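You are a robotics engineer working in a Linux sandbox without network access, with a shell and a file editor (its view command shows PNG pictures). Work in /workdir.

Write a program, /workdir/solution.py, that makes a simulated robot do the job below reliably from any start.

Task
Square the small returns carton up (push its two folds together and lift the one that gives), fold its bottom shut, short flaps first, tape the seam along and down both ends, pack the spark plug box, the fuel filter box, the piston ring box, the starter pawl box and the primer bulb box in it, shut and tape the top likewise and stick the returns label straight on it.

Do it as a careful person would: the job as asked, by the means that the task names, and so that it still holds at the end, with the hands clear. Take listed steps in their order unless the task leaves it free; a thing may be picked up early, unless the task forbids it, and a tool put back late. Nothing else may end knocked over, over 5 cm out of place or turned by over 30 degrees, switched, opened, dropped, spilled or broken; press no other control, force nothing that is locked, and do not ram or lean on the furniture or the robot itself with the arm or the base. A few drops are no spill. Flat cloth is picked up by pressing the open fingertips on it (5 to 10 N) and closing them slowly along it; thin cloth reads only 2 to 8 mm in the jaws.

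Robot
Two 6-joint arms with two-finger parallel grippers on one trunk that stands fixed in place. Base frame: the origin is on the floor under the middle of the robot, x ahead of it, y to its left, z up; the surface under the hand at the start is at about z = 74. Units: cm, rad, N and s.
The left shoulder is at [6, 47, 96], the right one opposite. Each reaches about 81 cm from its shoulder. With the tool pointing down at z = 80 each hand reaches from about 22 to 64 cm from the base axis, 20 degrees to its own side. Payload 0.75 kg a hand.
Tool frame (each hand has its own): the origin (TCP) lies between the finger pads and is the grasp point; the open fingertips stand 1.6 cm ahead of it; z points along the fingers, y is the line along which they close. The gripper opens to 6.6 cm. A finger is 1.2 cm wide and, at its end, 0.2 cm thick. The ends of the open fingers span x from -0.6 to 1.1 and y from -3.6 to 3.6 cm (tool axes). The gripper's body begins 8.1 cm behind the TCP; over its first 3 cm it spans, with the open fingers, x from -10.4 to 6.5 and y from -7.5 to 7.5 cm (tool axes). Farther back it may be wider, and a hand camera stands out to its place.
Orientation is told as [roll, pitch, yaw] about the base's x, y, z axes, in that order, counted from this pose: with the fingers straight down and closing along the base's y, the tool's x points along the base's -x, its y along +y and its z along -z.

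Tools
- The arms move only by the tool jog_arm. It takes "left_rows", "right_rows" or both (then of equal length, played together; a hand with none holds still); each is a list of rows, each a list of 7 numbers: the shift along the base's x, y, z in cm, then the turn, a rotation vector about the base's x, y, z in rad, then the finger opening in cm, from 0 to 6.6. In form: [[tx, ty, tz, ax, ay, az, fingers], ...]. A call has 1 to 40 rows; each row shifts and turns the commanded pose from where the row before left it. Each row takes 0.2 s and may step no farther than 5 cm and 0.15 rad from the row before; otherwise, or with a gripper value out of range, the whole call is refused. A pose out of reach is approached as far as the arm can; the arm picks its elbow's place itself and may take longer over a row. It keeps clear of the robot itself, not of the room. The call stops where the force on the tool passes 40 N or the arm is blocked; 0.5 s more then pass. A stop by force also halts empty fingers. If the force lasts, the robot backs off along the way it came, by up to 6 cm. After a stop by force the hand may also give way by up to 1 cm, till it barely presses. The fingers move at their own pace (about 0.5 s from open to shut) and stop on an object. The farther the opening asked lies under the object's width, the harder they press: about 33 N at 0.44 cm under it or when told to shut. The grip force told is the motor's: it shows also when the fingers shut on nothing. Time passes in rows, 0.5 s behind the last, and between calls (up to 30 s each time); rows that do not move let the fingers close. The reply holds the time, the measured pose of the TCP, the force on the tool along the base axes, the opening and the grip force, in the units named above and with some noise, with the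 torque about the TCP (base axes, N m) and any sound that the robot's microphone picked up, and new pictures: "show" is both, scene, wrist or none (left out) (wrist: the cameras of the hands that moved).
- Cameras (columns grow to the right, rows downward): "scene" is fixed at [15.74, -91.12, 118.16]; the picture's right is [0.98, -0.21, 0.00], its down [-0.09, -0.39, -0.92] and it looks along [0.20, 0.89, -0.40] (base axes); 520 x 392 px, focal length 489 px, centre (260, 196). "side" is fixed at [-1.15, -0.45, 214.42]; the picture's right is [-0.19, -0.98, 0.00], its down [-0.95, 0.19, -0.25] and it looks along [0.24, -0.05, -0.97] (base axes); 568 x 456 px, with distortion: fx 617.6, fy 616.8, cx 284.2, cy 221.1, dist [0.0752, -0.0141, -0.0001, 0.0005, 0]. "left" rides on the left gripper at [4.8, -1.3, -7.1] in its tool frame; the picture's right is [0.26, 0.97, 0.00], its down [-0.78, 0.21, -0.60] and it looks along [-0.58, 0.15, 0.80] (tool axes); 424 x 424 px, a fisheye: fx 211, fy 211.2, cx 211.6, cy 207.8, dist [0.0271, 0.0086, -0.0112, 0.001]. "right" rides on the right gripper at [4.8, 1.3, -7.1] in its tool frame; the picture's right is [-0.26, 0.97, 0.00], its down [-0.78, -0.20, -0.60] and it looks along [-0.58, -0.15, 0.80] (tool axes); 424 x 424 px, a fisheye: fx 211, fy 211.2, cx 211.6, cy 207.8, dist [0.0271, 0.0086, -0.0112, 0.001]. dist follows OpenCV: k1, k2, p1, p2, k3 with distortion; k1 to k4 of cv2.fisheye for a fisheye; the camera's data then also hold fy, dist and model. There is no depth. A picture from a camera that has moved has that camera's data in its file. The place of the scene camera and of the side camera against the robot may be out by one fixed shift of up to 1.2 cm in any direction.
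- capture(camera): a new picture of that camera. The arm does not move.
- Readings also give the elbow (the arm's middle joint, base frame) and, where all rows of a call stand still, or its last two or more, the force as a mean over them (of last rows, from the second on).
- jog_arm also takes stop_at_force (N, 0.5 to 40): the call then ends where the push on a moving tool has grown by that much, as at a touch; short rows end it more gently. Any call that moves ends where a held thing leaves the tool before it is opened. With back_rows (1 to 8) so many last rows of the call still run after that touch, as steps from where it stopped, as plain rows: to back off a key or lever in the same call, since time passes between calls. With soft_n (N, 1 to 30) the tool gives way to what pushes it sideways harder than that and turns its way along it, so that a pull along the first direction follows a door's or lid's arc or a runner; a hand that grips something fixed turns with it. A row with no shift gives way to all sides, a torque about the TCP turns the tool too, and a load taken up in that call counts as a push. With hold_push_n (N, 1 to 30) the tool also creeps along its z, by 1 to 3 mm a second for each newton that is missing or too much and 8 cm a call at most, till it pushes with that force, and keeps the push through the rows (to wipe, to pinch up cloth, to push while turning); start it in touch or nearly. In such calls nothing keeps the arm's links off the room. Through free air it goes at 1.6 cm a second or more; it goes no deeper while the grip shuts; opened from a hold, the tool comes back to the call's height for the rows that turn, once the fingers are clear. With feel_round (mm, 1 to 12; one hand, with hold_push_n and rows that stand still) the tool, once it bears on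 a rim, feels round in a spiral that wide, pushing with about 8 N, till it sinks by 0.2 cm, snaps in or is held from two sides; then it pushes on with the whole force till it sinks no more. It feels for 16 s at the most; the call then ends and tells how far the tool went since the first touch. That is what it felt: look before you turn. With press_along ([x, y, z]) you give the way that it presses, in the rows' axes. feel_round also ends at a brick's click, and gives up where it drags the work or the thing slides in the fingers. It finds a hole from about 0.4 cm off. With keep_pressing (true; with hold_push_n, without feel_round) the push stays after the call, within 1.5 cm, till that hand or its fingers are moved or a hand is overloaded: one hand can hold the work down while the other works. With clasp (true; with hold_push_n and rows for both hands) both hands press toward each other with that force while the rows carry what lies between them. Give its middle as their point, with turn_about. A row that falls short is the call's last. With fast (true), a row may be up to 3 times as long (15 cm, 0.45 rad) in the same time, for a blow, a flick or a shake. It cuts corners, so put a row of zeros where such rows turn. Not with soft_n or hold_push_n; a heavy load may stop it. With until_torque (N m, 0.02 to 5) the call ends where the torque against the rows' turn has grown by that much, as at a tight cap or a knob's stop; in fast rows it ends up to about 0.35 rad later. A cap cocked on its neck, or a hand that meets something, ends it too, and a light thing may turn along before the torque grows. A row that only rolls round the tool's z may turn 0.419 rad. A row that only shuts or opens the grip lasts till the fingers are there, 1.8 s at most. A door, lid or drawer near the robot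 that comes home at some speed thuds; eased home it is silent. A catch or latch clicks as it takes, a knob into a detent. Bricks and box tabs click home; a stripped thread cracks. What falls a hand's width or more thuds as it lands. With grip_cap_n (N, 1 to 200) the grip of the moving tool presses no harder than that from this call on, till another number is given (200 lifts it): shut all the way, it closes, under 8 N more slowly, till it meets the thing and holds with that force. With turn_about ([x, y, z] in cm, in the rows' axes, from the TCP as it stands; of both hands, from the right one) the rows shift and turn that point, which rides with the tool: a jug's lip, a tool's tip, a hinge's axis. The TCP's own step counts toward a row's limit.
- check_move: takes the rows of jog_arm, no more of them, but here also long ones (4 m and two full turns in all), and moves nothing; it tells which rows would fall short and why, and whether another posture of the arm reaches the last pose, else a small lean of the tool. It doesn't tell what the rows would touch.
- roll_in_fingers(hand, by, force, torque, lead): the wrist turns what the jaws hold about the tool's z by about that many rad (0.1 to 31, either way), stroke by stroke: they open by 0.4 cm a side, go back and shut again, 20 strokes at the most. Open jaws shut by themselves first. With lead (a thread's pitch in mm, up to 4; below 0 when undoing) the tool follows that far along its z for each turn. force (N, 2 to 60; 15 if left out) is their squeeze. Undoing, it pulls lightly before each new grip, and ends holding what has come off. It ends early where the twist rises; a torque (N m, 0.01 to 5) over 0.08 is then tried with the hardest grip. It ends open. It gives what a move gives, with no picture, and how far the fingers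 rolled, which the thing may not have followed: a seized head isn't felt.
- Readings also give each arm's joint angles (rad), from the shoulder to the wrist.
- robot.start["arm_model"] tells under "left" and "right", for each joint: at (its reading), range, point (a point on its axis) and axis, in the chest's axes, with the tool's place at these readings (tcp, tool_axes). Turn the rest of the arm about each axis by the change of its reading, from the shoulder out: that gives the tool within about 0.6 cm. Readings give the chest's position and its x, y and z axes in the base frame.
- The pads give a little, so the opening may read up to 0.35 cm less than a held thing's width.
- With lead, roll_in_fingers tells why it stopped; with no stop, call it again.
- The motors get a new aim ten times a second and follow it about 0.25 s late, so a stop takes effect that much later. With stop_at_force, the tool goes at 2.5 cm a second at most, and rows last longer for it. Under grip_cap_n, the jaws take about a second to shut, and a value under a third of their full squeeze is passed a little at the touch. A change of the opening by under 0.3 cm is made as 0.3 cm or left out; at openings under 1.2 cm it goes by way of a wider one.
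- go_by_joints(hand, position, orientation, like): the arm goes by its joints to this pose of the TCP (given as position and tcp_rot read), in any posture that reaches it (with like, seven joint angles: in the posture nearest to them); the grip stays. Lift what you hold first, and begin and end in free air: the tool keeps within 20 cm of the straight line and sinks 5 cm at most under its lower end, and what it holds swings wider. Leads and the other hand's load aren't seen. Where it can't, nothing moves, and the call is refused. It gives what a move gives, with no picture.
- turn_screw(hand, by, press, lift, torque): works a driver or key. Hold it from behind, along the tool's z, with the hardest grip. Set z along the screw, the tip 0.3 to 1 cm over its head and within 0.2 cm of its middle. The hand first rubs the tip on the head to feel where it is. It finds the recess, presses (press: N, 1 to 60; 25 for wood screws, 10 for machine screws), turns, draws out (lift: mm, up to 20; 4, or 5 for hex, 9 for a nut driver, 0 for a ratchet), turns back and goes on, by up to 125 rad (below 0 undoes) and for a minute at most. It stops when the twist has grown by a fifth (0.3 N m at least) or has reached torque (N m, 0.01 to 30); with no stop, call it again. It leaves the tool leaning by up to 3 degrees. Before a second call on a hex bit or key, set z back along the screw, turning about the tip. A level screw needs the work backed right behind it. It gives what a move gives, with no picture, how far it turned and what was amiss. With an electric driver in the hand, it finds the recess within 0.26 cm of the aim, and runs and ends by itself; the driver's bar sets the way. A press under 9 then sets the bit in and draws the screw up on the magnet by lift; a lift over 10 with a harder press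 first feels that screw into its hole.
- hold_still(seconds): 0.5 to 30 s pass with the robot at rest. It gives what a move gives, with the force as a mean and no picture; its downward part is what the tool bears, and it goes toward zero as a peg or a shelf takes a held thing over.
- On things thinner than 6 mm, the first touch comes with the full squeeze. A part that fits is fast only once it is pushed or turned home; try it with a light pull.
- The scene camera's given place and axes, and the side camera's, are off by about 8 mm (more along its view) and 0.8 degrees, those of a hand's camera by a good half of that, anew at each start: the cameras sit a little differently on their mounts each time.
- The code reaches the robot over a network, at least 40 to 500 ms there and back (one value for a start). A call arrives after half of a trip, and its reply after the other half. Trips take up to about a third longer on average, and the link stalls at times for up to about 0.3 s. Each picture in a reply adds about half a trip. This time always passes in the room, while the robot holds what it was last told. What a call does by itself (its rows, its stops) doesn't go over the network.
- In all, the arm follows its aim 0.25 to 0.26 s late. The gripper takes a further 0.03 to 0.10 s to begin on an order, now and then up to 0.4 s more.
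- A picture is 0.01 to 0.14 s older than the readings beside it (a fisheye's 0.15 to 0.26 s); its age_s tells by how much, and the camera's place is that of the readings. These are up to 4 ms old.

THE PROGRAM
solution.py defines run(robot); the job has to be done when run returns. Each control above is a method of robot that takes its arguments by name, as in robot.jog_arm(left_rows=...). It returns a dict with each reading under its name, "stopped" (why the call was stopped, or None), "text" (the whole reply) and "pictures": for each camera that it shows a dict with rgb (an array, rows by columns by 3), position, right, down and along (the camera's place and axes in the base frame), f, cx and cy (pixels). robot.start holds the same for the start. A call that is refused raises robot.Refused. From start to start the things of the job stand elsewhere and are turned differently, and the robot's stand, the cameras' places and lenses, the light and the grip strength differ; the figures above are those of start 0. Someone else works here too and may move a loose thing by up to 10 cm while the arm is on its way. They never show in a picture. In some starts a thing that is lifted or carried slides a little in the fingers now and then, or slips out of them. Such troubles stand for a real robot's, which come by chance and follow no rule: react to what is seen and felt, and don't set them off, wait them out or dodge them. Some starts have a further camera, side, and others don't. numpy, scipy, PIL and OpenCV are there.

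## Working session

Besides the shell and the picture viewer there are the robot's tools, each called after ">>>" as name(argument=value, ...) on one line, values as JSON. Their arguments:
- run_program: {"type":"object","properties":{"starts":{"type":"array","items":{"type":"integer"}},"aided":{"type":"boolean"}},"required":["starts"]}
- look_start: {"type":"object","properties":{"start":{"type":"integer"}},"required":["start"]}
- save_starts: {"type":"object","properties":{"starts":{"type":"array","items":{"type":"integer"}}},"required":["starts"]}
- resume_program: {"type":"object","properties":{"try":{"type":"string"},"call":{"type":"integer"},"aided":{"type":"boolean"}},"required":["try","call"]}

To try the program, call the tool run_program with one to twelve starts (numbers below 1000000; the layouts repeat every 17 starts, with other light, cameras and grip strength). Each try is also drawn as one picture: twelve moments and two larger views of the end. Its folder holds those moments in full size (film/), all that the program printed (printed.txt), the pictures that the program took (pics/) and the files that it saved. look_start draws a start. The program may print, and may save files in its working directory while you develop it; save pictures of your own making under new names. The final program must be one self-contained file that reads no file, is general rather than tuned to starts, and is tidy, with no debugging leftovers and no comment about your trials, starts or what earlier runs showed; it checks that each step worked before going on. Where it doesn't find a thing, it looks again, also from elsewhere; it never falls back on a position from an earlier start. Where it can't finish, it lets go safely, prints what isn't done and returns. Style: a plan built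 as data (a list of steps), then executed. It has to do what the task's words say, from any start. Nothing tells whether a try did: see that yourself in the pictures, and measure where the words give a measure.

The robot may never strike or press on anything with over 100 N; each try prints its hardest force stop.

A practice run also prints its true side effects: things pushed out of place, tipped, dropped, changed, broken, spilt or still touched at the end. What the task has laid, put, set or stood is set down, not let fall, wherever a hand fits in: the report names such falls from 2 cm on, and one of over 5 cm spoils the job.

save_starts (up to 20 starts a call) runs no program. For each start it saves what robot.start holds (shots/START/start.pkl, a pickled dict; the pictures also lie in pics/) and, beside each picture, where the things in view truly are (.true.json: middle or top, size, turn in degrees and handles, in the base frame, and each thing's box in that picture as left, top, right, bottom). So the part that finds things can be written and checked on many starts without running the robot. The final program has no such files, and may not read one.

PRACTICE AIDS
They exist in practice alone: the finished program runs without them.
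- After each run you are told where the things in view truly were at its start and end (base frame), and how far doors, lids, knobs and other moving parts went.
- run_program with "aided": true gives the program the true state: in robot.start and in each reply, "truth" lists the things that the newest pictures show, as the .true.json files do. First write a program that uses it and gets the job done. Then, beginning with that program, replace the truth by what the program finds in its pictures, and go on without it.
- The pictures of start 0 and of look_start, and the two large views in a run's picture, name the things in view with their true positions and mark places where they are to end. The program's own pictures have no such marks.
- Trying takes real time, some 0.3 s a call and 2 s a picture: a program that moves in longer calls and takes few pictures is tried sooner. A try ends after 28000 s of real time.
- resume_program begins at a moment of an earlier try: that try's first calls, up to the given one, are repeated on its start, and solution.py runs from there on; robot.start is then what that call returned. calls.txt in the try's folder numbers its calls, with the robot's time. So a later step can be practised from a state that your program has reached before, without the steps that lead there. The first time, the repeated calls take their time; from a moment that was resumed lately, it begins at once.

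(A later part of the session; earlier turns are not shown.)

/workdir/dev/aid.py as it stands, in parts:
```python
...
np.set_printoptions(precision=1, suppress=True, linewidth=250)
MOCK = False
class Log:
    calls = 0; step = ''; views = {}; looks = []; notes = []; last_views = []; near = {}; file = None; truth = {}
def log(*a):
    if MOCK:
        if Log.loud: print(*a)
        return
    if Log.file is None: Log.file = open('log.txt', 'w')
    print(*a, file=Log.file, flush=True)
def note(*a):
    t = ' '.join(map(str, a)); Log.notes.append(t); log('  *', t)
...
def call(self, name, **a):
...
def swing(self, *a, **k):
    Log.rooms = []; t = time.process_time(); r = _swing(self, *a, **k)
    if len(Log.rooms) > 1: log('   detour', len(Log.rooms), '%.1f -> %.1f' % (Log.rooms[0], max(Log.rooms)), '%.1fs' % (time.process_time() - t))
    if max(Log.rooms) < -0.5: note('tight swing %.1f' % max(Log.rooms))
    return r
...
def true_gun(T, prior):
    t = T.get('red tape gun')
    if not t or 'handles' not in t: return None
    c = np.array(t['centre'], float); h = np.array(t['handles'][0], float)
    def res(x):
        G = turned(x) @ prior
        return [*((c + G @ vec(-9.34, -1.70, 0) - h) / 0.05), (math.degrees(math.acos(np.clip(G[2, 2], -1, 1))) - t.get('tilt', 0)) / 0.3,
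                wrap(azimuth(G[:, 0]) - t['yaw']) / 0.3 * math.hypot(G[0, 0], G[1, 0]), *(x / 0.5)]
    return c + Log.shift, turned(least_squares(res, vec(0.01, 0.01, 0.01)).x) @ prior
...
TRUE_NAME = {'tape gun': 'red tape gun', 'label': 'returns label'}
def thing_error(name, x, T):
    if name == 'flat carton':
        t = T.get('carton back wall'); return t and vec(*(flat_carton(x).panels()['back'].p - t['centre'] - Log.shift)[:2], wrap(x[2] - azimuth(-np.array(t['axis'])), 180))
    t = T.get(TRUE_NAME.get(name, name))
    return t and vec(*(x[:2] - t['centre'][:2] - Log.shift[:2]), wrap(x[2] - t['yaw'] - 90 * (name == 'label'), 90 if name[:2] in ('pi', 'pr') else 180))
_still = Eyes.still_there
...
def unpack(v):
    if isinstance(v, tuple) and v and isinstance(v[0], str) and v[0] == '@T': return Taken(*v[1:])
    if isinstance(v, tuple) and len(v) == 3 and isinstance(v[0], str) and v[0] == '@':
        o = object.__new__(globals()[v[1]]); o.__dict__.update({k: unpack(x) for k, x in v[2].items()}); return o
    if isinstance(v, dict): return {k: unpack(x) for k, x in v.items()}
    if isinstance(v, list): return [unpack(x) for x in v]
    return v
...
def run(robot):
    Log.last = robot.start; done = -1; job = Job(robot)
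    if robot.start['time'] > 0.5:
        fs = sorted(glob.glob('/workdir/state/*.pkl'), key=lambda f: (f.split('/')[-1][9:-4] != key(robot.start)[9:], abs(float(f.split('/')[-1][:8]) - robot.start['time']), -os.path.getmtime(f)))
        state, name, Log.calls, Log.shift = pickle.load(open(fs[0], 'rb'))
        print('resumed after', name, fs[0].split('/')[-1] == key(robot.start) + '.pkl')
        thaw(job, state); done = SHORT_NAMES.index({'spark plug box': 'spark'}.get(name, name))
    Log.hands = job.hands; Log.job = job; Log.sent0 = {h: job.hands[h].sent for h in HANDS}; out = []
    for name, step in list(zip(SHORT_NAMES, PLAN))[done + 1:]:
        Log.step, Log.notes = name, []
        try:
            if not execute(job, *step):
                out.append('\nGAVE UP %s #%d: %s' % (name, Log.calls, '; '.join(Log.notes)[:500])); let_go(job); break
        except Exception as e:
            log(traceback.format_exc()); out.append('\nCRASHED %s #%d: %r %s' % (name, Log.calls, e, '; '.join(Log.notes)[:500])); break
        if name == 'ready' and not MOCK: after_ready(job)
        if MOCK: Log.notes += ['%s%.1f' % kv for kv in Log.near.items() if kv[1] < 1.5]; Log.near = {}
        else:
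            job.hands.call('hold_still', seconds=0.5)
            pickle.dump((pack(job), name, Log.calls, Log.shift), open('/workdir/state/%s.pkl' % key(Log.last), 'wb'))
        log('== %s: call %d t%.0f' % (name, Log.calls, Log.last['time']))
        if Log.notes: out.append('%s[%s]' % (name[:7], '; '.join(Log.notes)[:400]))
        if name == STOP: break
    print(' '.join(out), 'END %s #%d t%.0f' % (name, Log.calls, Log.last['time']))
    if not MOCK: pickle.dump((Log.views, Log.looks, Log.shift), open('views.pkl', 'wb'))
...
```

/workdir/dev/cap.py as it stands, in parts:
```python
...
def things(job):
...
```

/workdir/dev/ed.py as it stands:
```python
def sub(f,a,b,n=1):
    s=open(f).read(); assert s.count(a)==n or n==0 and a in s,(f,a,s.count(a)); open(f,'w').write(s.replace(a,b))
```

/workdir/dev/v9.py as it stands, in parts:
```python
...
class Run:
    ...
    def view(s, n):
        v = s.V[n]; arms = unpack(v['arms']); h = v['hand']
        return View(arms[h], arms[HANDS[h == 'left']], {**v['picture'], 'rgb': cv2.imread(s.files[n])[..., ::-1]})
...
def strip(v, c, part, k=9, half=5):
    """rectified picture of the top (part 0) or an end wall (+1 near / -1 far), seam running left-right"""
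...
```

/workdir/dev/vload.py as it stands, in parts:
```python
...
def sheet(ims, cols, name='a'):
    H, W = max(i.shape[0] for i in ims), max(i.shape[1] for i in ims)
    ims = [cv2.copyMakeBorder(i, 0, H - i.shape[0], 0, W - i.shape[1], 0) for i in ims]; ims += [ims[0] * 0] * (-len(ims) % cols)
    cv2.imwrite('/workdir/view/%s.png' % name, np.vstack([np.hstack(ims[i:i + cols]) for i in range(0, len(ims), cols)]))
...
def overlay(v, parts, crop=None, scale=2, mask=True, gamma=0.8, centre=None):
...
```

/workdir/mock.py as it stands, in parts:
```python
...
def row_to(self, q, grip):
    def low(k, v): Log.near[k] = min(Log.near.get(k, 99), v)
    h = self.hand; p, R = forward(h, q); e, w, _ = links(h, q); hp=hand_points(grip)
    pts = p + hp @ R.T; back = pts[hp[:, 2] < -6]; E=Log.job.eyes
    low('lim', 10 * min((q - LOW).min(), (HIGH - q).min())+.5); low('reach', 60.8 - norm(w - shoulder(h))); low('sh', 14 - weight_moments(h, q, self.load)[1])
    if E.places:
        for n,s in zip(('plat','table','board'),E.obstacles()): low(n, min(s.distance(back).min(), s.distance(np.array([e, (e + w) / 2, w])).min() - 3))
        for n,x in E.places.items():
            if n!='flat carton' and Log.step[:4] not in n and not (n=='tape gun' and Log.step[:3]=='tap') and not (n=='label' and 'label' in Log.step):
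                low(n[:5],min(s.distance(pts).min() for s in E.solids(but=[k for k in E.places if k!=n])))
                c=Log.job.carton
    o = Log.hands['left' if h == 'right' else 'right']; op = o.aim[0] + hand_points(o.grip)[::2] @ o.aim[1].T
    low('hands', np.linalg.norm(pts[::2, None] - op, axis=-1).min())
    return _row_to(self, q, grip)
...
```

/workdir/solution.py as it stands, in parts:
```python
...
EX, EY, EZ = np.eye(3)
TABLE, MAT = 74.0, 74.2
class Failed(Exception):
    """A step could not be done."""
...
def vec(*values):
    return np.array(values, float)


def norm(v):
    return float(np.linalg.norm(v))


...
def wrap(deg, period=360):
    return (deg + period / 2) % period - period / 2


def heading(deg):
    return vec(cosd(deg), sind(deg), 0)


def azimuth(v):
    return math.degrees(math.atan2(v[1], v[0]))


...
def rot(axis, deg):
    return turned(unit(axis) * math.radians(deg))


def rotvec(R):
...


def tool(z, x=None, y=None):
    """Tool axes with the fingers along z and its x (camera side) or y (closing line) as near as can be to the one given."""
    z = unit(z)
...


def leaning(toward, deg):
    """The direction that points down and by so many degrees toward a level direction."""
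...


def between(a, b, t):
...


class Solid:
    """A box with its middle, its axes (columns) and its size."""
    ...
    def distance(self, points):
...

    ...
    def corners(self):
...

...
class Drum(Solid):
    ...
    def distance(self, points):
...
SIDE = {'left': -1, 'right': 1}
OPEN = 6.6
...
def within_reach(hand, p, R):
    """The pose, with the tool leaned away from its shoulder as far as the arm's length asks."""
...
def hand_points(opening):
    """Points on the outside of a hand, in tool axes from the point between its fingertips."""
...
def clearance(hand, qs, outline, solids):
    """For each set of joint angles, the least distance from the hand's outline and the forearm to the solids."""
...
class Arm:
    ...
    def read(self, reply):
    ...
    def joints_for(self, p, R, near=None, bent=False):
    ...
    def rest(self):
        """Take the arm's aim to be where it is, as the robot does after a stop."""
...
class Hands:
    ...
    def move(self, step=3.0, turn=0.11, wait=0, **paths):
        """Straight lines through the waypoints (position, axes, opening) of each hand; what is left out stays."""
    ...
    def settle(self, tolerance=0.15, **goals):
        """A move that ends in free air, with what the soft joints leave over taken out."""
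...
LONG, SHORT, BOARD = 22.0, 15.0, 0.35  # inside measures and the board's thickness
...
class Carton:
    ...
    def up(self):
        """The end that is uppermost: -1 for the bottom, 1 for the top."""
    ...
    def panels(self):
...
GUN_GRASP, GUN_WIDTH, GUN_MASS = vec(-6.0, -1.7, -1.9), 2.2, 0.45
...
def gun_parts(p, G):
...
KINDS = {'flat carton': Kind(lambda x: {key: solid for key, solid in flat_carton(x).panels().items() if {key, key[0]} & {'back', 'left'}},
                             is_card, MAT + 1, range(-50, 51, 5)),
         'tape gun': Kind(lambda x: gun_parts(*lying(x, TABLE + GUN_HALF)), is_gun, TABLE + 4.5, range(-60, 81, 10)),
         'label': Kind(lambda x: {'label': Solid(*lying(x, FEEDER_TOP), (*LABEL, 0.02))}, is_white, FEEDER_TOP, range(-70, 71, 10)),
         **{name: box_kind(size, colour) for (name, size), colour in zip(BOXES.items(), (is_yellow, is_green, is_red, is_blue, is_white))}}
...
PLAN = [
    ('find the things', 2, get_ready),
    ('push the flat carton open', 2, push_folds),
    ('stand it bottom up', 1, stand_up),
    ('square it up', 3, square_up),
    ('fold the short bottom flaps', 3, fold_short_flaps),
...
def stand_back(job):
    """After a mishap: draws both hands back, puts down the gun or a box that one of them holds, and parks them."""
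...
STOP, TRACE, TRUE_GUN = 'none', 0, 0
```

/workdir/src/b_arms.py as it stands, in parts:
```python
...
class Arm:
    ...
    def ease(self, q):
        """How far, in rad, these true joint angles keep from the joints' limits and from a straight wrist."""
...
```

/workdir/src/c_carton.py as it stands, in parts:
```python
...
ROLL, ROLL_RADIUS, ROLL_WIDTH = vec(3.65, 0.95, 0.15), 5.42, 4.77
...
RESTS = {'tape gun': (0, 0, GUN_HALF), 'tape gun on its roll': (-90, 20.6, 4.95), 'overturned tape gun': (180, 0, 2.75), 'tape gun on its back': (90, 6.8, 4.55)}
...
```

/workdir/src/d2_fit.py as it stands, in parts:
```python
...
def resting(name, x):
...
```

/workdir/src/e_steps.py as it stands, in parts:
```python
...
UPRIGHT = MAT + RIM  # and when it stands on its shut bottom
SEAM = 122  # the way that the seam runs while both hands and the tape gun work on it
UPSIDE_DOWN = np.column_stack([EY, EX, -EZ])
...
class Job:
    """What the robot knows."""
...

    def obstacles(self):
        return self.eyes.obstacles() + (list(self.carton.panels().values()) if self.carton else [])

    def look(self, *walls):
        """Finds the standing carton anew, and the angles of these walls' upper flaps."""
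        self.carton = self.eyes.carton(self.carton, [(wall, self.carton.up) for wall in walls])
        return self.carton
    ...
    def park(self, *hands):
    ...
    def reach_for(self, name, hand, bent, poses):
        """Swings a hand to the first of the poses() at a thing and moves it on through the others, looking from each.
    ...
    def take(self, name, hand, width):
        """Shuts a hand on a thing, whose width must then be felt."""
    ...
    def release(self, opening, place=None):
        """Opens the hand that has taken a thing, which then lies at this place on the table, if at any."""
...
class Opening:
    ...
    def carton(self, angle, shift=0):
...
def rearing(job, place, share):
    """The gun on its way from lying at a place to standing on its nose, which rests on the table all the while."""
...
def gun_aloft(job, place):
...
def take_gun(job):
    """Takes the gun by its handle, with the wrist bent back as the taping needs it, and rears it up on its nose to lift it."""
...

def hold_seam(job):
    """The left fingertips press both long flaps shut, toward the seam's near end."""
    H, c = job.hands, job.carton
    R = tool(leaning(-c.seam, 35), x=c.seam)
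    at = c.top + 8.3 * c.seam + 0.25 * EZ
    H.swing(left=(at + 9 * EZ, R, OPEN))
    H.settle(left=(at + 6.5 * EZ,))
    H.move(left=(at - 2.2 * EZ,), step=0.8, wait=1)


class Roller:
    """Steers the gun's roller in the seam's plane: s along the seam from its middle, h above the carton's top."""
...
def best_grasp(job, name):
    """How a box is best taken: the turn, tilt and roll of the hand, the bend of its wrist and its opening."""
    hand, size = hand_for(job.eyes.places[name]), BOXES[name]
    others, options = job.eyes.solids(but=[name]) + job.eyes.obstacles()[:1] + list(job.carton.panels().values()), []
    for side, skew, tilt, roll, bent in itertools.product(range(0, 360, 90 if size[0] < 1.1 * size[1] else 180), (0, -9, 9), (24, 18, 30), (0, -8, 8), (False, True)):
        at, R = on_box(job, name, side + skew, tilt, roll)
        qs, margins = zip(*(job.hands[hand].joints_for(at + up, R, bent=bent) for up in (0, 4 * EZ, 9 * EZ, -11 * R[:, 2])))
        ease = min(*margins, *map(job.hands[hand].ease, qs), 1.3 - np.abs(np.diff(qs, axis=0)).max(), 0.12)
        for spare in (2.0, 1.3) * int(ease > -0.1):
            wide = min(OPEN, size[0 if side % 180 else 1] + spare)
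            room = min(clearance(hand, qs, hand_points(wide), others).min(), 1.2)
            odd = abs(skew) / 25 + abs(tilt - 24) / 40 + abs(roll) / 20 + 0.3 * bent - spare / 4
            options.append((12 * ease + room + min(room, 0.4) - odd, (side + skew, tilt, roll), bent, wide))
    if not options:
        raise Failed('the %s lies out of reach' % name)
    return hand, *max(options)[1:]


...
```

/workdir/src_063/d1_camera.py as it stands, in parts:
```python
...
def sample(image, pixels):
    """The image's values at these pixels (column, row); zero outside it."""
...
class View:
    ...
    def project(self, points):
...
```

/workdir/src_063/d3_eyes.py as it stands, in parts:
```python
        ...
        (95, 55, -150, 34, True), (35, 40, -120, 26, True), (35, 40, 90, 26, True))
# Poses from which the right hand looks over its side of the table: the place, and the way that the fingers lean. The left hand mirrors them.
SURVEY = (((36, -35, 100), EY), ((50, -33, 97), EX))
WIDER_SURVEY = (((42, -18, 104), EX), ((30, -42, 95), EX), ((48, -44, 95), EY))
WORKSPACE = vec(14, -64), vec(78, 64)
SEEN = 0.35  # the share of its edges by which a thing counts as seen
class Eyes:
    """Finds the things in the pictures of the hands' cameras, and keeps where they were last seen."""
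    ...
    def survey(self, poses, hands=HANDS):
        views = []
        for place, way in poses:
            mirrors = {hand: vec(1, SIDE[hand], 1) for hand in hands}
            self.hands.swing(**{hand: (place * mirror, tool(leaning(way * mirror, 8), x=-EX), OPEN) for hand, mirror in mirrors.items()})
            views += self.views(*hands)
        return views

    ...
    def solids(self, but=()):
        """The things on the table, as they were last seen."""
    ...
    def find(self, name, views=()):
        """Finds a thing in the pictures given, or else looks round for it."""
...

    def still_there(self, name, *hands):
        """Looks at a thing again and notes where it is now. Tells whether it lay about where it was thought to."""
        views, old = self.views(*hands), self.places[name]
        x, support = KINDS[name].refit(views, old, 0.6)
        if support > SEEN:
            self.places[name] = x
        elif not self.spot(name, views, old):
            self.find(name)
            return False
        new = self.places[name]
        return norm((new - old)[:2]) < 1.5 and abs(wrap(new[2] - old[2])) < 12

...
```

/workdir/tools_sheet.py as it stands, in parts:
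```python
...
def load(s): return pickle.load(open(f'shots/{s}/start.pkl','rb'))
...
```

```bash
cd /workdir && python - <<'E'
exec(open('dev/ed.py').read())
sub('mock.py',"('plat','table','board')","('table','plat','board')")
sub('src/d3_eyes.py','''    def obstacles(self):
        """The robot's own deck, the table with its things, and the leaning board behind the mat."""
        mat, lean = vec(38, 2, MAT) if self.mat is None else self.mat, rot(EY, 30)
        return [Solid(vec(-13, 0, 63.3), np.eye(3), (60, 160, 40)), Solid(mat + vec(21, 0, -10.2 + 8 * (not self.places)), np.eye(3), (80, 200, 20)),
                Solid(mat + vec(18, 2, 0) + 15 * lean[:, 2], lean, (0.5, 46, 30))] + self.solids()
''','''    def obstacles(self, but=()):
        """The table, the robot's own deck, the leaning board behind the mat, and the things."""
        mat, lean = vec(38, 2, MAT) if self.mat is None else self.mat, rot(EY, 30)
        return [Solid(mat + vec(21, 0, -10.2 + 8 * (not self.places)), np.eye(3), (80, 200, 20)), Solid(vec(-13, 0, 63.3), np.eye(3), (60, 160, 40)),
                Solid(mat + vec(18, 2, 0) + 15 * lean[:, 2], lean, (0.5, 46, 30))] + self.solids(but)
''')
sub('src/d3_eyes.py','''# Poses from which the right hand looks over its side of the table: the place, and the way that the fingers lean. The left hand mirrors them.
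SURVEY = (((36, -35, 100), EY), ((50, -33, 97), EX))
WIDER_SURVEY = (((42, -18, 104), EX), ((30, -42, 95), EX), ((48, -44, 95), EY))
''','''# Poses from which the right hand looks over its side of the table: the place, and the way and lean of the fingers. The left hand mirrors them.
SURVEY = (((36, -35, 100), EY, 8), ((50, -33, 97), EX, 8))
WIDER_SURVEY = (((42, -18, 104), EX, 8), ((30, -42, 95), EX, 8), ((48, -44, 95), EY, 8))
FAR_SURVEY = (((44, -24, 104), EX, 25), ((62, -26, 100), EX, 45), ((60, -46, 100), heading(20), 45))
''')
sub('src/d3_eyes.py','''        for place, way in poses:
            mirrors = {hand: vec(1, SIDE[hand], 1) for hand in hands}
            self.hands.swing(**{hand: (place * mirror, tool(leaning(way * mirror, 8), x=-EX), OPEN) for hand, mirror in mirrors.items()})
''','''        for place, way, lean in poses:
            mirrors = {hand: vec(1, SIDE[hand], 1) for hand in hands}
            self.hands.swing(**{hand: (place * mirror, tool(leaning(way * mirror, lean), x=-EX), OPEN) for hand, mirror in mirrors.items()})
''')
sub('src/d3_eyes.py','''    def still_there(self''','''    def fallen_gun(self, around):
        """Looks round for the gun, notes where it is, and tells how it has come to rest."""
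        self.places = {name: x for name, x in self.places.items() if name not in RESTS}
        views = []
        for poses in (FAR_SURVEY, WIDER_SURVEY):
            views += self.survey(poses, ['right'])
            fits = {name: KINDS[name].find(views, vec(20, -60), vec(92, 10), self.solids() + around) for name in RESTS}
            name = max(fits, key=lambda name: fits[name][1])
            if fits[name][1] > SEEN:
                self.places[name] = fits[name][0]
                return name
        raise Failed('the tape gun is not to be seen on the table')

    def still_there(self''')
sub('src/e_steps.py','''    def obstacles(self):
        return self.eyes.obstacles() + (''','''    def obstacles(self, but=()):
        return self.eyes.obstacles(but) + (''')
sub('src/e_steps.py',"job.eyes.solids(but=[name]) + job.eyes.obstacles()[:1] + list(job.carton.panels().values()), []","job.obstacles([name])[1:], []")
sub('src/e_steps.py','''def hold_seam(job):''','''def gun_way(job, name, goal):
    """The places through which a fallen gun is best slid to a goal: to where there is room to turn it, round, and on."""
    start, others, ways = job.eyes.places[name], job.obstacles([name])[1:], []
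    outline = np.vstack([part.corners()[::3] for part in gun_parts(np.zeros(3), np.eye(3)).values()])
    least = wrap(goal[2] - start[2])
    for turn, via in itertools.product((least, least - math.copysign(360, least)), [start] + [goal + (x, y, 0) for x in (-6, 0, 6, 12) for y in (-14, -7, 0)]):
        keys = start, vec(*via[:2], start[2]), vec(*via[:2], start[2] + turn), vec(*goal[:2], start[2] + turn)
        way = [start] + [x for a, b in zip(keys, keys[1:]) for x in np.linspace(a, b, math.ceil(norm((b - a) / (2, 2, 10))) + 1)[1:]]
        points = np.array([p + outline @ G.T for p, G in (resting(name, x) for x in way)])
        gaps = np.min([solid.distance(points).min(1) for solid in others], axis=0)
        ways.append(((gaps - np.minimum(2, gaps[0] + 0.4 * np.arange(len(way)))).min() - 0.02 * len(way), way))
    return max(ways, key=lambda pair: pair[0])[1]


def gun_grip(job, name, poses):
    """How the hand best takes a fallen gun from above to lead it through these poses: by its handle, or by its roll where it stands on edge.
    Tells how many of them it gets through, the hand's pose in the gun's axes and the bend of its wrist."""
    arm, (p, G), options = job.hands['right'], poses[0], []
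    on_edge, others = RESTS[name][1] > 0, job.obstacles([name])[1:]
    closing = G[:, 2 if on_edge else 1]
    places = [p + G @ ROLL + 3.4 * EZ] if on_edge else [p + G @ vec(u, -1.77, 0) - 1.2 * EZ for u in (-5.5, -9, -13)]
    for at, lean, skew, side, bent in itertools.product(places, (0, -20, 20, -40, 40), (0, -12, 12), (-1, 1), (False, True)):
        R = rot(np.cross(closing, EZ), skew) @ tool(rot(closing, lean) @ -EZ, y=side * closing)
        inside, qs = (G.T @ (at - p), G.T @ R), []
        for pose in [(at - 8 * R[:, 2], R)] + [(a + A @ inside[0], A @ inside[1]) for a, A in poses]:
            q, margin = arm.joints_for(*pose, qs[-1] if qs else None, bent and not qs)
            if min(margin, arm.ease(q)) < 0.03 or qs and np.abs(q - qs[-1]).max() > 0.7:
                break
            qs.append(q)
        if len(qs) > 2:
            count = np.argmin(np.r_[clearance('right', qs, hand_points(OPEN)[::2], others) > 0.5, False]) - 1
            options.append((count - abs(lean) / 40 - abs(skew) / 4 - norm(at - p) / 8 - bent / 2, count, inside, bent))
    if not options:
        raise Failed('the fallen tape gun lies out of reach')
    return max(options, key=lambda option: option[0])[1:]


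def shift_gun(job, name):
    """Slides a fallen gun toward its own place and, unless it lies right side up, rolls it on there by a quarter turn."""
    H, on_edge, fallen = job.hands, RESTS[name][1] > 0, name != 'tape gun'
    goal = job.gun_home + (0, 7 * on_edge, 0)

    def poses():
        lift = 1.2 * on_edge * EZ
        way = [resting(name, x) for x in gun_way(job, name, goal)]
        p, G = way[-1]
        along = heading(goal[2])
        rim = vec(*(p + G @ ROLL + np.cross(along, EZ) * (ROLL_WIDTH / 2 if on_edge else ROLL_RADIUS))[:2], TABLE)
        rolls = [rot(along, angle) for angle in np.linspace(0, 60 if on_edge else 80, 9)]
        return way[:1] + [(p + lift, G) for p, G in way] + [(rim + turn @ (p - rim), turn @ G) for turn in rolls] * fallen

    def hand_at(pose, back=0):
        return pose[0] + pose[1] @ (inside[0] - back * inside[1][:, 2]), pose[1] @ inside[1], OPEN if back else None

    count, inside, bent = gun_grip(job, name, poses())
    if not job.reach_for(name, 'right', bent, lambda: [hand_at(resting(name, job.eyes.places[name]), 8)]):
        return
    way = poses()
    way = way[:count if count == len(way) else min(count, len(way) - 8 * fallen)]
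    H.settle(right=hand_at(way[0], 3.5), step=1.5)
    H.move(right=hand_at(way[0]), step=1.0, wait=1)
    job.take(name, 'right', ROLL_WIDTH if on_edge else GUN_WIDTH)
    try:
        H.move(right=[hand_at(pose) for pose in way], step=1.2, turn=0.07, wait=1)
    finally:
        job.release(OPEN)
    p, R = H['right'].aim
    H.move(right=[(p - 7 * R[:, 2],), within_reach('right', p - 7 * R[:, 2] + 10 * EZ, R)], step=2)


def recover_gun(job):
    """Finds the gun after it has left the hand, and brings it back to its place, right side up."""
    for _ in range(9):
        name = job.eyes.fallen_gun(list(job.carton.panels().values()))
        off = job.eyes.places[name] - job.gun_home
        if name == 'tape gun' and norm(off[:2]) < 4 and abs(wrap(off[2])) < 15:
            return
        shift_gun(job, name)
    raise Failed('the tape gun cannot be brought back to its place')


def hold_seam(job):''')
E
cat > dev/drop.py <<'E'
def drop_test(job):
    H, rng = job.hands, np.random.default_rng(int(abs(job.eyes.mat[0] * 1000)) % 1000 + SEED)
    phases = list(rng.permutation(['rear', 'reared', 'aloft', 'show', 'wall', 'top', 'between']))
    for phase in phases[:DROPS]:
        take_gun(job); home = job.taken.place; roller = Roller(job); end = LONG / 2 + BOARD
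        if phase in ('rear', 'reared', 'aloft', 'between'):
            p, R = between(H['right'].aim, gun_aloft(job, home), 0.5 if phase == 'between' else 1); H.move(right=(p, R), step=2.5, turn=0.08)
        if phase in ('rear', 'reared'):
            H.move(right=[rearing(job, home, s) for s in np.linspace(1, 0.55 if phase == 'rear' else 1, 5)], step=1.5, turn=0.06)
        if phase in ('wall', 'top'): H.move(right=roller.pose(-end - 5, 6, -15), step=2, turn=0.06)
        if phase == 'wall': H.move(right=roller.pose(-end - 4, -2, -50), step=2, turn=0.06)
        if phase == 'top': H.move(right=roller.pose(rng.uniform(-10, 2), 4, -7), step=2, turn=0.06)
        log('-- DROP', phase, Log.calls); Log.notes.append('|| ' + phase)
        job.release(3.5); H.call('hold_still', seconds=1.5)
        for k in range(3):
            try:
                stand_back(job); recover_gun(job); job.park('right'); job.look(); break
            except Failed as e: note('F', str(e)[:40])
        else: raise Failed('not recovered')
        log('-- RECOVERED', Log.calls)
PLAN[7] = ('drop', 1, drop_test)
SEED, DROPS = 0, 5
E
cat >> dev/aid.py <<'E'
def true_rest(T):
    t = T.get('red tape gun')
    if not t or 'handles' not in t: return None
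    out = []
    for name in RESTS:
        G = true_gun(T, resting(name, vec(0, 0, t['yaw']))[1])[1]; c = np.array(t['centre'], float); x = vec(*(c + Log.shift)[:2], azimuth(G[:, 0])); p, R = resting(name, x)
        out.append((math.degrees(norm(rotvec(G @ R.T))) + 5 * norm(c + G @ vec(-9.34, -1.7, 0) - t['handles'][0]) + 5 * abs(c[2] - p[2]), name, x))
    return min(out)
_fallen = Eyes.fallen_gun
def fallen_gun(self, around):
    first = Log.calls; err = None
    try: name = _fallen(self, around); x = self.places[name]
    except Failed as e: name, x, err = None, None, e
    ns = [n for n in Log.views if n > first]; T = {}
    for n in ns: T.update(Log.views[n]['truth'])
    t = true_rest(T); Log.looks.append(dict(kind='fallen', step=Log.step, views=ns, found=(name, x), true=t, raw=T.get('red tape gun'), places=dict(self.places)))
    log('   FALLEN', name, x, 'true', t, T.get('red tape gun'))
    ok = t and name == t[1] and norm((x - t[2])[:2]) < 1.2 and abs(wrap(x[2] - t[2][2])) < 7
    Log.notes.append(('%s%s%s%s' % (t[1].replace('tape gun', '').replace(' on its ', '').strip()[:4] or 'flat', t[2].round().astype(int), '?%.0f' % t[0] if t[0] > 10 else '', '' if ok else 'X')) if t else 'unseen')
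    if TRUE_GUN and t and not ok:
        self.places.pop(name, None); name, err = t[1], None; self.places[name] = t[2]
    if err: raise err
    return name
Eyes.fallen_gun = fallen_gun
_gun_grip = gun_grip
def gun_grip(job, name, poses):
    t = time.process_time(); r = _gun_grip(job, name, poses); log('   grip', r[0], 'of', len(poses), r[1][0], r[1][1][:, 2], r[2], '%.1fs' % (time.process_time() - t)); return r
E
python - <<'E'
exec(open('/workdir/dev/ed.py').read())
sub('/workdir/dev/aid.py',"""    t = T.get(TRUE_NAME.get(name, name))
""","""    if name in RESTS and name != 'tape gun': t = true_rest(T); return t and vec(*(x - t[2])[:2], wrap(x[2] - t[2][2]))
    t = T.get(TRUE_NAME.get(name, name))
""")
sub('/workdir/dev/aid.py',"'; '.join(Log.notes)[:400]","'; '.join(Log.notes)[:NOTE_LENGTH]")
sub('/workdir/dev/aid.py',"'; '.join(Log.notes)[:500]","'; '.join(Log.notes)[-NOTE_LENGTH:]",2)
sub('/workdir/dev/aid.py',"MOCK = False\n","MOCK = False; NOTE_LENGTH = globals().get('NOTE_LENGTH', 450)\n")
E
echo "NOTE_LENGTH = 1200" >> dev/drop.py
cat > dev/t1.py <<'E'
import sys; sys.path.insert(0,'/workdir'); sys.argv[0]='mock'
import solution as S
from solution import *
S.MOCK=True; Log.loud=True
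V=pickle.load(open('/workdir/runs/063_start46/views.pkl','rb'))[0]; v=V[max(V)]
job=object.__new__(Job); job.hands=object.__new__(Hands); job.hands.arms=unpack(v['arms']); job.eyes=Eyes(job.hands); job.eyes.mat=v['mat']; job.carton=unpack(v['carton']); job.gun_home=vec(*(v['mat'][:2]+(11.4,-32.1)),10)
print(job.gun_home)
base={'piston ring box':vec(29,-23,0),'starter pawl box':vec(29,-33,0),'primer bulb box':vec(29,-43,0)}
class Done(Exception): pass
def rf(self,*a): raise Done
Job.reach_for=rf
for name in RESTS:
  for x in ((65.7,-38.3,133),(70.9,-20.4,145),(60,-30,200),(55,-35,90),(job.gun_home+(2,3,20))):
    job.eyes.places={**base,name:vec(*x)}; print(name,x,end='')
    try: shift_gun(job,name)
    except Done: pass
    except Failed as e: pass
E
./mk.sh tape1 0 1 dev/drop.py && python dev/t1.py; grep "== long1" runs/063_start34/log.txt
```

```text
[ 58.1 -30.7  10. ]
tape gun (65.7, -38.3, 133)   grip 27 of 27 [-5.5 -1.8 -1.2] [-0.3 -0.2 -0.9] False 0.2s
tape gun (70.9, -20.4, 145)   RAISED #0 ('the fallen tape gun lies out of reach',) gun_grip:1764 < gun_grip:2459 < shift_gun:1785 < <module>:15
tape gun (60, -30, 200)   grip 34 of 34 [-5.5 -1.8 -1.2] [-0.3 -0.2 -0.9] False 0.2s
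tape gun (55, -35, 90)   grip 17 of 17 [-5.5 -1.8 -1.2] [ 0.  0. -1.] False 0.5s
tape gun [ 60.1 -27.7  30. ]   grip 6 of 6 [-5.5 -1.8 -1.2] [ 0.  0. -1.] False 0.2s
tape gun on its roll (65.7, -38.3, 133)   grip 10 of 33 [ 4.8 -2.2  0.2] [-0.3  0.9 -0.2] False 0.1s
tape gun on its roll (70.9, -20.4, 145)   grip 13 of 32 [ 4.8 -2.2  0.1] [-0.9  0.5 -0.2] False 0.0s
tape gun on its roll (60, -30, 200)   grip 16 of 32 [ 4.8 -2.2  0.2] [-0.4  0.9 -0. ] False 0.1s
tape gun on its roll (55, -35, 90)   grip 25 of 25 [ 4.8 -2.2  0.1] [-0.  1. -0.] False 0.1s
tape gun on its roll [ 60.1 -27.7  30. ]   grip 16 of 16 [ 4.8 -2.2  0.1] [-0.  1. -0.] False 0.0s
overturned tape gun (65.7, -38.3, 133)   grip 35 of 36 [-9.  -1.8  1.2] [-0.3 -0.   0.9] False 0.3s
overturned tape gun (70.9, -20.4, 145)   RAISED #0 ('the fallen tape gun lies out of reach',) gun_grip:1764 < gun_grip:2459 < shift_gun:1785 < <module>:15
overturned tape gun (60, -30, 200)   grip 34 of 36 [-13.   -1.8   1.2] [-0.6 -0.   0.8] False 0.2s
overturned tape gun (55, -35, 90)   grip 26 of 26 [-5.5 -1.8  1.2] [ 0. -0.  1.] False 0.6s
overturned tape gun [ 60.1 -27.7  30. ]   grip 15 of 15 [-5.5 -1.8  1.2] [ 0. -0.  1.] False 0.2s
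tape gun on its back (65.7, -38.3, 133)   grip 10 of 33 [4.1 4.3 0.2] [-0.1 -1.   0.2] False 0.1s
tape gun on its back (70.9, -20.4, 145)   grip 21 of 41 [4.1 4.3 0.1] [-0.7 -0.7  0.2] False 0.0s
tape gun on its back (60, -30, 200)   grip 27 of 37 [4.1 4.3 0.2] [-0.1 -1.  -0. ] False 0.1s
tape gun on its back (55, -35, 90)   grip 25 of 25 [4.1 4.3 0.1] [ 0.2 -1.  -0. ] False 0.1s
tape gun on its back [ 60.1 -27.7  30. ]   grip 16 of 16 [4.1 4.3 0.2] [ 0.2 -1.  -0. ] False 0.0s
== long1: call 125 t372
```

>>> resume_program(try="063_start34", call=125, aided=true)

```text
start 34: the program ran to its end; ended at 612 s after 97 calls; force stops 0; side effects: none; picture: runs/064_start34/film.png
truly, at the start (base frame, cm): small returns carton middle [45.1, 3.2, 74.4], turned -96.0 degrees; spark plug box middle [31.5, 33.0, 75.3], turned 164.0 degrees; small returns carton inside top [40.7, 3.6, 82.0], turned -96.0 degrees; fuel filter box middle [41.8, 29.2, 75.7], turned -172.0 degrees; piston ring box middle [31.0, -32.0, 75.0], turned -162.0 degrees; starter pawl box middle [32.7, -45.3, 75.2], turned -3.0 degrees; primer bulb box middle [44.4, -26.9, 75.6], turned -94.0 degrees; returns label middle [57.5, 33.2, 81.5], turned -53.0 degrees; small returns carton back bottom flap middle [34.8, -10.9, 75.3], turned to 0.0 degrees (shut 90.0, open 0.0); small returns carton back wall middle [43.6, -11.8, 75.3], turned to 178.0 degrees (shut 90.0, open 0.0); small returns carton front bottom flap middle [36.2, 4.0, 74.4], turned to 0.0 degrees (shut 90.0, open 0.0); small returns carton left bottom flap middle [37.0, 7.5, 75.0], turned to 0.0 degrees (shut 90.0, open 0.0); small returns carton back top flap middle [52.5, -12.6, 75.3], turned to 0.0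 degrees (shut 90.0, open 0.0); small returns carton left wall middle [45.4, 6.6, 75.0], turned to 2.0 degrees (shut 90.0, open 0.0); small returns carton front top flap middle [53.9, 2.3, 74.4], turned to 0.0 degrees (shut 90.0, open 0.0); small returns carton left top flap middle [53.9, 5.8, 75.0], turned to 0.0 degrees (shut 90.0, open 0.0)
truly, at the end (base frame, cm): small returns carton middle [32.1, -1.0, 86.8], turned -59.0 degrees; spark plug box middle [31.5, 33.0, 75.3], turned 164.0 degrees; small returns carton inside top [38.7, 3.0, 91.3], turned -59.0 degrees; fuel filter box middle [41.8, 29.2, 75.7], turned -172.0 degrees; piston ring box middle [31.0, -32.0, 75.0], turned -162.0 degrees; starter pawl box middle [32.7, -45.3, 75.2], turned -3.0 degrees; primer bulb box middle [44.3, -26.6, 75.6], turned -93.0 degrees; returns label middle [57.5, 33.2, 81.5], turned -53.0 degrees; small returns carton left bottom flap middle [34.9, 9.0, 91.3], turned to 93.1 degrees (shut 90.0, open 0.0); small returns carton front bottom flap middle [34.7, 0.5, 94.3], turned to 50.5 degrees (shut 90.0, open 0.0); small returns carton left wall middle [33.0, 12.4, 86.8], turned to 88.0 degrees (shut 90.0, open 0.0); small returns carton right bottom flap middle [42.8, -3.4, 91.3], turned to 93.0 degrees (shut 90.0, open 0.0); small returns carton back bottom flap middle [43.0, 5.0, 94.3], turned to 51.6 degrees (shut 90.0, open 0.0); small returns carton right wall middle [44.7, -6.7, 86.8], turned to 88.0 degrees (shut 90.0, open 0.0); small returns carton left top flap middle [33.0, 12.4, 78.4], turned to 0.0 degrees (shut 90.0, open 0.0); small returns carton back wall middle [45.5, 6.6, 86.8], turned to 92.0 degrees (shut 90.0, open 0.0)
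truly, parts that move: small returns carton back bottom flap turns from 90 (shut) to 0 (open) degrees: 0 at the start, -1.5 to 88 on the way, 51.6 at the end; small returns carton back wall turns from 90 (shut) to 0 (open) degrees: 178 at the start, 45 to 178 on the way, 92 at the end; small returns carton front bottom flap turns from 90 (shut) to 0 (open) degrees: 0 at the start, -1.5 to 86.1 on the way, 50.5 at the end; small returns carton left bottom flap turns from 90 (shut) to 0 (open) degrees: 0 at the start, 0 to 153.4 on the way, 93.1 at the end; small returns carton back top flap turns from 90 (shut) to 0 (open) degrees: 0 at the start, -0.5 to 2 on the way, 0.4 at the end; small returns carton left wall turns from 90 (shut) to 0 (open) degrees: 2 at the start, 2 to 135 on the way, 88 at the end; small returns carton front top flap turns from 90 (shut) to 0 (open) degrees: 0 at the start, -0.1 to 2.6 on the way, 2 at the end; small returns carton left top flap turns from 90 (shut) to 0 (open) degrees: 0 at the start, 0 to 0 on the way, 0 at the end
resumed after long1 True
Trying to drop: not recovered.

GAVE UP tape1 #220: || show; #145  heard: thud; over[ 64 -49 145]X; roll[ 54 -42  24]; F the jaws do not shut on the tape gun on ; roll[ 53 -42  25]; F the jaws do not shut on the tape gun on ; roll[ 53 -42  25]X; F the jaws do not shut on the tape gun on  END tape1 #222 t612
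```

```bash
cd /workdir && n=$(grep -n "DROP" runs/064_start34/log.txt | head -1 | cut -d: -f1); sed -n "$n,$((n+52))p" runs/064_start34/log.txt | cut -c1-260; cat > dev/t2.py <<'E'
exec(open('/workdir/dev/v9.py').read())
r=Run(64,34); L=[l for l in r.looks if l['kind']=='fallen']; ims=[]
for l in L[:2]:
    ims+=[overlay(r.view(n),gun_parts(*resting(*l['true'][1:])),scale=1,mask=False) for n in l['views'][:3]]
sheet(ims,3)
E
python dev/t2.py
```

```text
-- DROP show 144
#145 t405 jog r[ 55.4 -28.6 114.2] e[-0.1 -0.1  0.9] r1 F[ 2  0 -2] o3.48  heard: thud
  * #145  heard: thud
#146 t407 hol   
#147 t409 jog l[ 28.1  23.7 113.1] e[-0.1 -0.   0.1] r0 F[ 0 -2 -2] o6.55 r[ 52.9 -30.4 118.6] e[-0.1 -0.1  0.3] r0 F[-1  0 -3] o3.48  
#148 t410 jog l[ 28.5  23.1 111.4] e[-0.1  0.1  0.2] r0 F[0 0 3] o6.55 r[ 51.7 -28.7 117.9] e[-0.2 -0.1  0.4] r1 F[4 2 1] o6.59  
#149 t411 go_ l[ 28.8  22.5 109.7] e[ 0.3 -0.6 -1.5] r1 F[0 2 2] o6.55  
#150 t412 go_ r[ 47.4 -25.4 113.6] e[-4.4  3.2 -3.9] r14 F[4 2 0] o6.59  
#151 t415 jog l[ 29.1  21.8 106.3] e[-0.1 -0.   0.3] r1 F[0 0 2] o6.55 r[ 29.1 -17.  106.1] e[-0.  -0.1  0.2] r0 F[2 4 1] o6.59  
#152 t418 jog r[ 44.  -24.  104.1] e[-0.   0.   0.1] r0 F[-3 -3 -2] o6.59  
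#153 view right
#154 t419 jog r[ 62.  -26.1 100.3] e[-0.  -0.1  0.3] r1 F[-5 -2 -2] o6.59  
#155 view right
#156 t422 jog r[ 59.9 -46.   99.8] e[-0.1  0.  -0.2] r0 F[5 0 0] o6.59  
#157 view right
#158 t436 jog r[ 41.9 -18.2 104.1] e[-0.1 -0.2  0.1] r0 F[-5 -4 -4] o6.59  
#159 view right
#160 t439 jog r[ 30.1 -41.9  95. ] e[ 0.1  0.1 -0. ] r0 F[4 1 2] o6.59  
#161 view right
#162 t441 jog r[ 48.  -44.1  95.2] e[-0.  -0.1  0.2] r0 F[-5  2 -2] o6.59  
#163 view right
   RAISED #163 ('the tape gun is not to be seen on the table',) fallen_gun:1157 < fallen_gun:2444 < recover_gun:1804 < drop_test:2184 < execute:2151 < run:2414
   FALLEN None None true (np.float64(4.464270714530578), 'overturned tape gun', array([ 63.7, -49.5, 144.7])) {'name': 'red tape gun', 'centre': [62.9, -49.3, 76.7], 'size': [30.7, 12.5, 5.8], 'yaw': 145.0, 'tilt': 176, 'foot_top_z': [72.6, 80.8], 'handles': [
   grip 36 of 36 [-9.  -1.8  1.2] [-0.3 -0.   0.9] False 0.3s
#164 t463 jog r[ 67.8 -54.6  83.2] e[-0.  -0.1  0.2] r0 F[-8  1  1] o6.59  
#165 view right
   refit support 0.29
   spot -> True 2.5s
   THING overturned tape gun [ 63.7 -49.5 144.7] -> [ 63.5 -49.4 144.5] error [-0.2  0.1 -0.2]
#166 t467 jog r[ 68.7 -55.4  78.9] e[-0.1 -0.   0.1] r0 F[-7  1  0] o6.59  
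#167 t468 jog r[ 69.6 -56.   75.6] e[-0.1  0.1  0.1] r0 F[-9  1  2] o6.59  
#168 t470 jog r[ 69.8 -56.1  75.6] e[ 0.  -0.   0.1] r0 F[-9  1  0] o2.18  
#169 t479 jog r[ 54.7 -51.   75.9] e[0.2 0.3 0.3] r1 F[-6  1  2] o2.18  
#170 t488 jog r[ 45.4 -34.5  80.7] e[-0.2  0.  -0. ] r0 F[-6  0  0] o2.18  
#171 t490 jog r[ 46.3 -39.3  82.3] e[-0.2  0.1  0. ] r0 F[-6  3  1] o2.18  
#172 t492 jog r[ 46.5 -39.4  82.5] e[-0.  -0.1  0.2] r1 F[-6  1  3] o6.59  
WARN right [ 50.  -45.3  83.4] margin -0.04 [-0.3  1.2  0.8  1.   2.1 -0.7] [-0.3  1.3  0.8  1.   2.2 -0.6]
WARN right [ 50.  -45.3  85.4] margin -0.03 [-0.3  1.3  0.7  1.   2.2 -0.6] [-0.3  1.2  0.8  1.   2.2 -0.6]
WARN right [ 50.  -45.3  87.4] margin -0.04 [-0.3  1.2  0.7  1.   2.2 -0.6] [-0.3  1.2  0.8  1.   2.2 -0.6]
WARN right [ 50.  -45.3  89.4] margin -0.05 [-0.3  1.2  0.8  1.   2.2 -0.6] [-0.3  1.1  0.8  1.   2.2 -0.6]
WARN right [ 50.  -45.3  91.4] margin -0.07 [-0.3  1.1  0.8  1.   2.2 -0.6] [-0.3  1.1  0.8  1.   2.3 -0.5]
WARN right [ 50.  -45.3  93.4] margin -0.09 [-0.3  1.1  0.8  1.1  2.3 -0.5] [-0.3  1.   0.8  1.1  2.3 -0.5]
#173 t494 jog r[ 52.6 -44.4  91.9] e[ 2.6  0.9 -1.6] r8 F[ 9 -3 -2] o6.59  
#174 t499 jog r[ 43.9 -24.1 103.9] e[-0.1 -0.1 -0.1] r0 F[4 2 2] o6.59  
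#175 view right
#176 t501 jog r[ 62.  -25.9 100.2] e[-0.   0.1  0.2] r0 F[-5 -2  0] o6.59  
#177 view right
#178 t503 jog r[ 59.9 -46.3  99.9] e[-0.1 -0.3 -0.1] r1 F[6 0 0] o6.59  
#179 view right
   FALLEN tape gun on its roll [ 53.7 -42.   25.3] true (np.float64(0.5680304821001634), 'tape gun on its roll', array([ 53.5, -41.9,  24.3])) {'name': 'red tape gun', 'centre': [52.7, -41.7, 78.9], 'size': [30.7, 12.5, 5.8], 'yaw': 24.0, 'tilt': 90, 'foot_top
   grip 22 of 22 [ 4.8 -2.2  0.2] [-0.4  0.9 -0. ] False 0.1s
#180 t516 jog r[ 56.9 -40.1  90.8] e[-0.1  0.2  0. ] r0 F[-8 -1 -1] o6.59  
#181 view right
```

View /workdir/view/a.png

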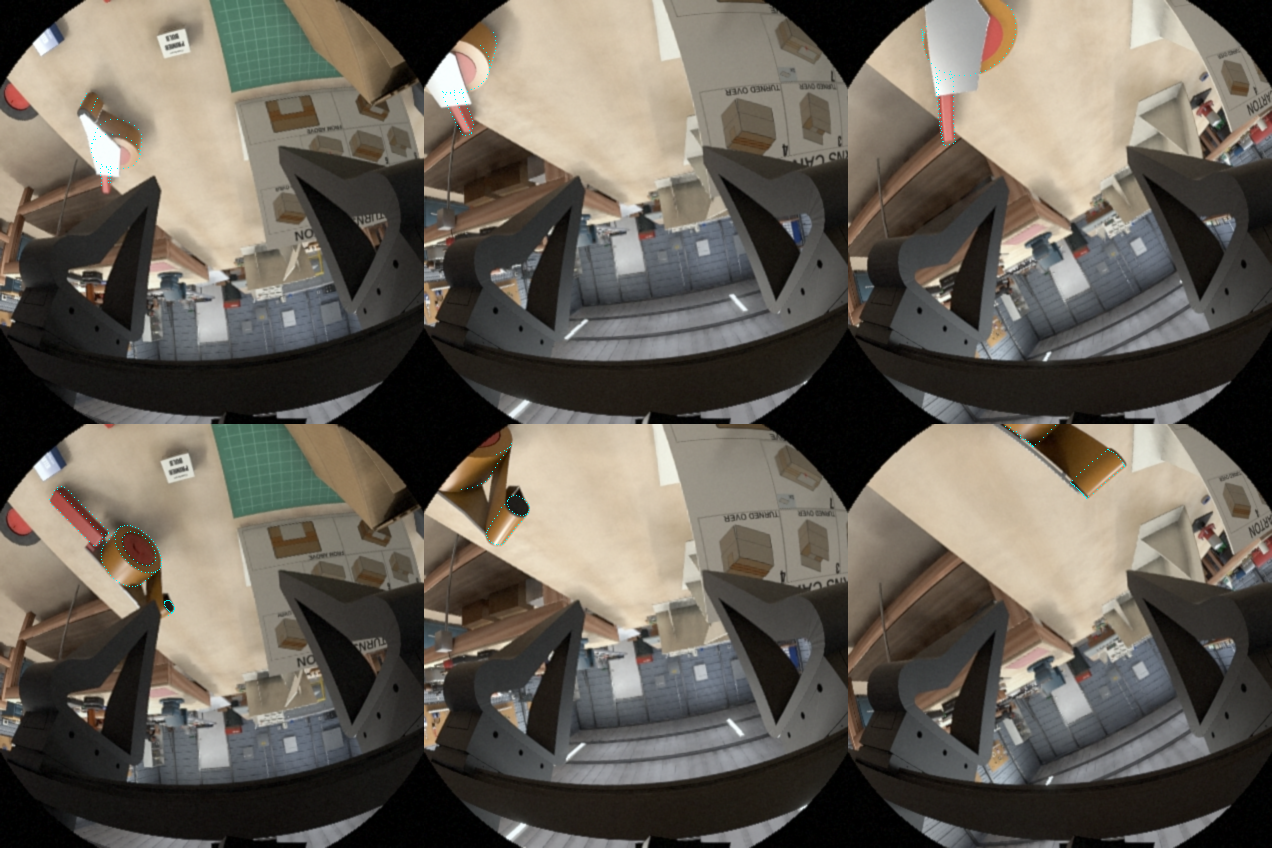

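```bash
cd /workdir && sed -n '/#180 /,/#190 /p' runs/064_start34/log.txt | cut -c1-200; cat > dev/t2.py <<'E'
exec(open('/workdir/dev/v9.py').read())
r=Run(64,34); L=[l for l in r.looks if l['kind']=='fallen']; ims=[]
p,G=resting(*L[0]['true'][1:]); k=20
U,Vv=np.meshgrid(np.arange(-17*k,17*k)/k,np.arange(-8*k,8*k)/k)
for n,w in ((157,-2.9),(163,-2.9),(165,-2.9)):
    v=r.view(n); P=p+np.stack([U,Vv,U*0+w],-1)@G.T
    im=np.uint8(np.clip(np.exp(sample(v.tone,v.project(P)))-10,0,255))[...,::-1].copy()
    for u in range(-16,17,2): cv2.line(im,((u+17)*k,0),((u+17)*k,16*k),(255,0,0) if u==0 else (90,90,0),1)
    for u in range(-6,7,2): cv2.line(im,(0,(u+8)*k),(34*k,(u+8)*k),(255,0,0) if u==0 else (90,90,0),1)
    ims.append(im)
ims.append(cv2.imread(r.files[181])[:320])
sheet(ims,2)
E
python dev/t2.py
```

```text
#180 t516 jog r[ 56.9 -40.1  90.8] e[-0.1  0.2  0. ] r0 F[-8 -1 -1] o6.59  
#181 view right
   refit support 0.56
   THING tape gun on its roll [ 53.7 -42.   25.3] -> [ 53.5 -42.   24.5] error [-0.  -0.1  0.2]
#182 t518 jog r[ 56.9 -40.3  86.3] e[0.  0.  0.1] r0 F[1 0 3] o6.59  
#183 t520 jog r[ 56.8 -40.2  82.8] e[-0.   0.1  0. ] r0 F[ 1 -1  1] o6.59  
#184 t521 jog r[ 56.8 -40.3  82.7] e[-0.   0.  -0.1] r0 F[-2 -2  3] o5.37  
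#185 t523 jog r[ 56.8 -40.3  82.6] e[-0.1  0.  -0.2] r0 F[-4 -1  0] o6.59  
   RAISED #185 ('the jaws do not shut on the tape gun on its roll',) take:1290 < shift_gun:1792 < recover_gun:1808 < drop_test:2184 < execute:2151 < run:2414
  * F the jaws do not shut on the tape gun on 
#186 t524 jog l[ 28.2  23.8 113. ] e[ 0.1  0.1 -0. ] r0 F[ 0  0 -3] o6.55 r[ 56.8 -40.2  90.8] e[-0.   0.1  0.1] r0 F[-1  1 -2] o6.59  
#187 t528 jog l[ 29.1  21.9 106. ] e[-0.1  0.   0.1] r0 F[0 0 2] o6.55 r[ 29.1 -16.8 105.8] e[-0.   0.1 -0.1] r0 F[3 2 2] o6.59  
#188 t530 jog r[ 44.1 -24.1 104.1] e[ 0.1 -0.1  0.1] r0 F[-4 -2 -2] o6.59  
#189 view right
#190 t532 jog r[ 61.9 -26.  100.3] e[-0.1  0.1  0.3] r0 F[-6 -2 -1] o6.59  
```

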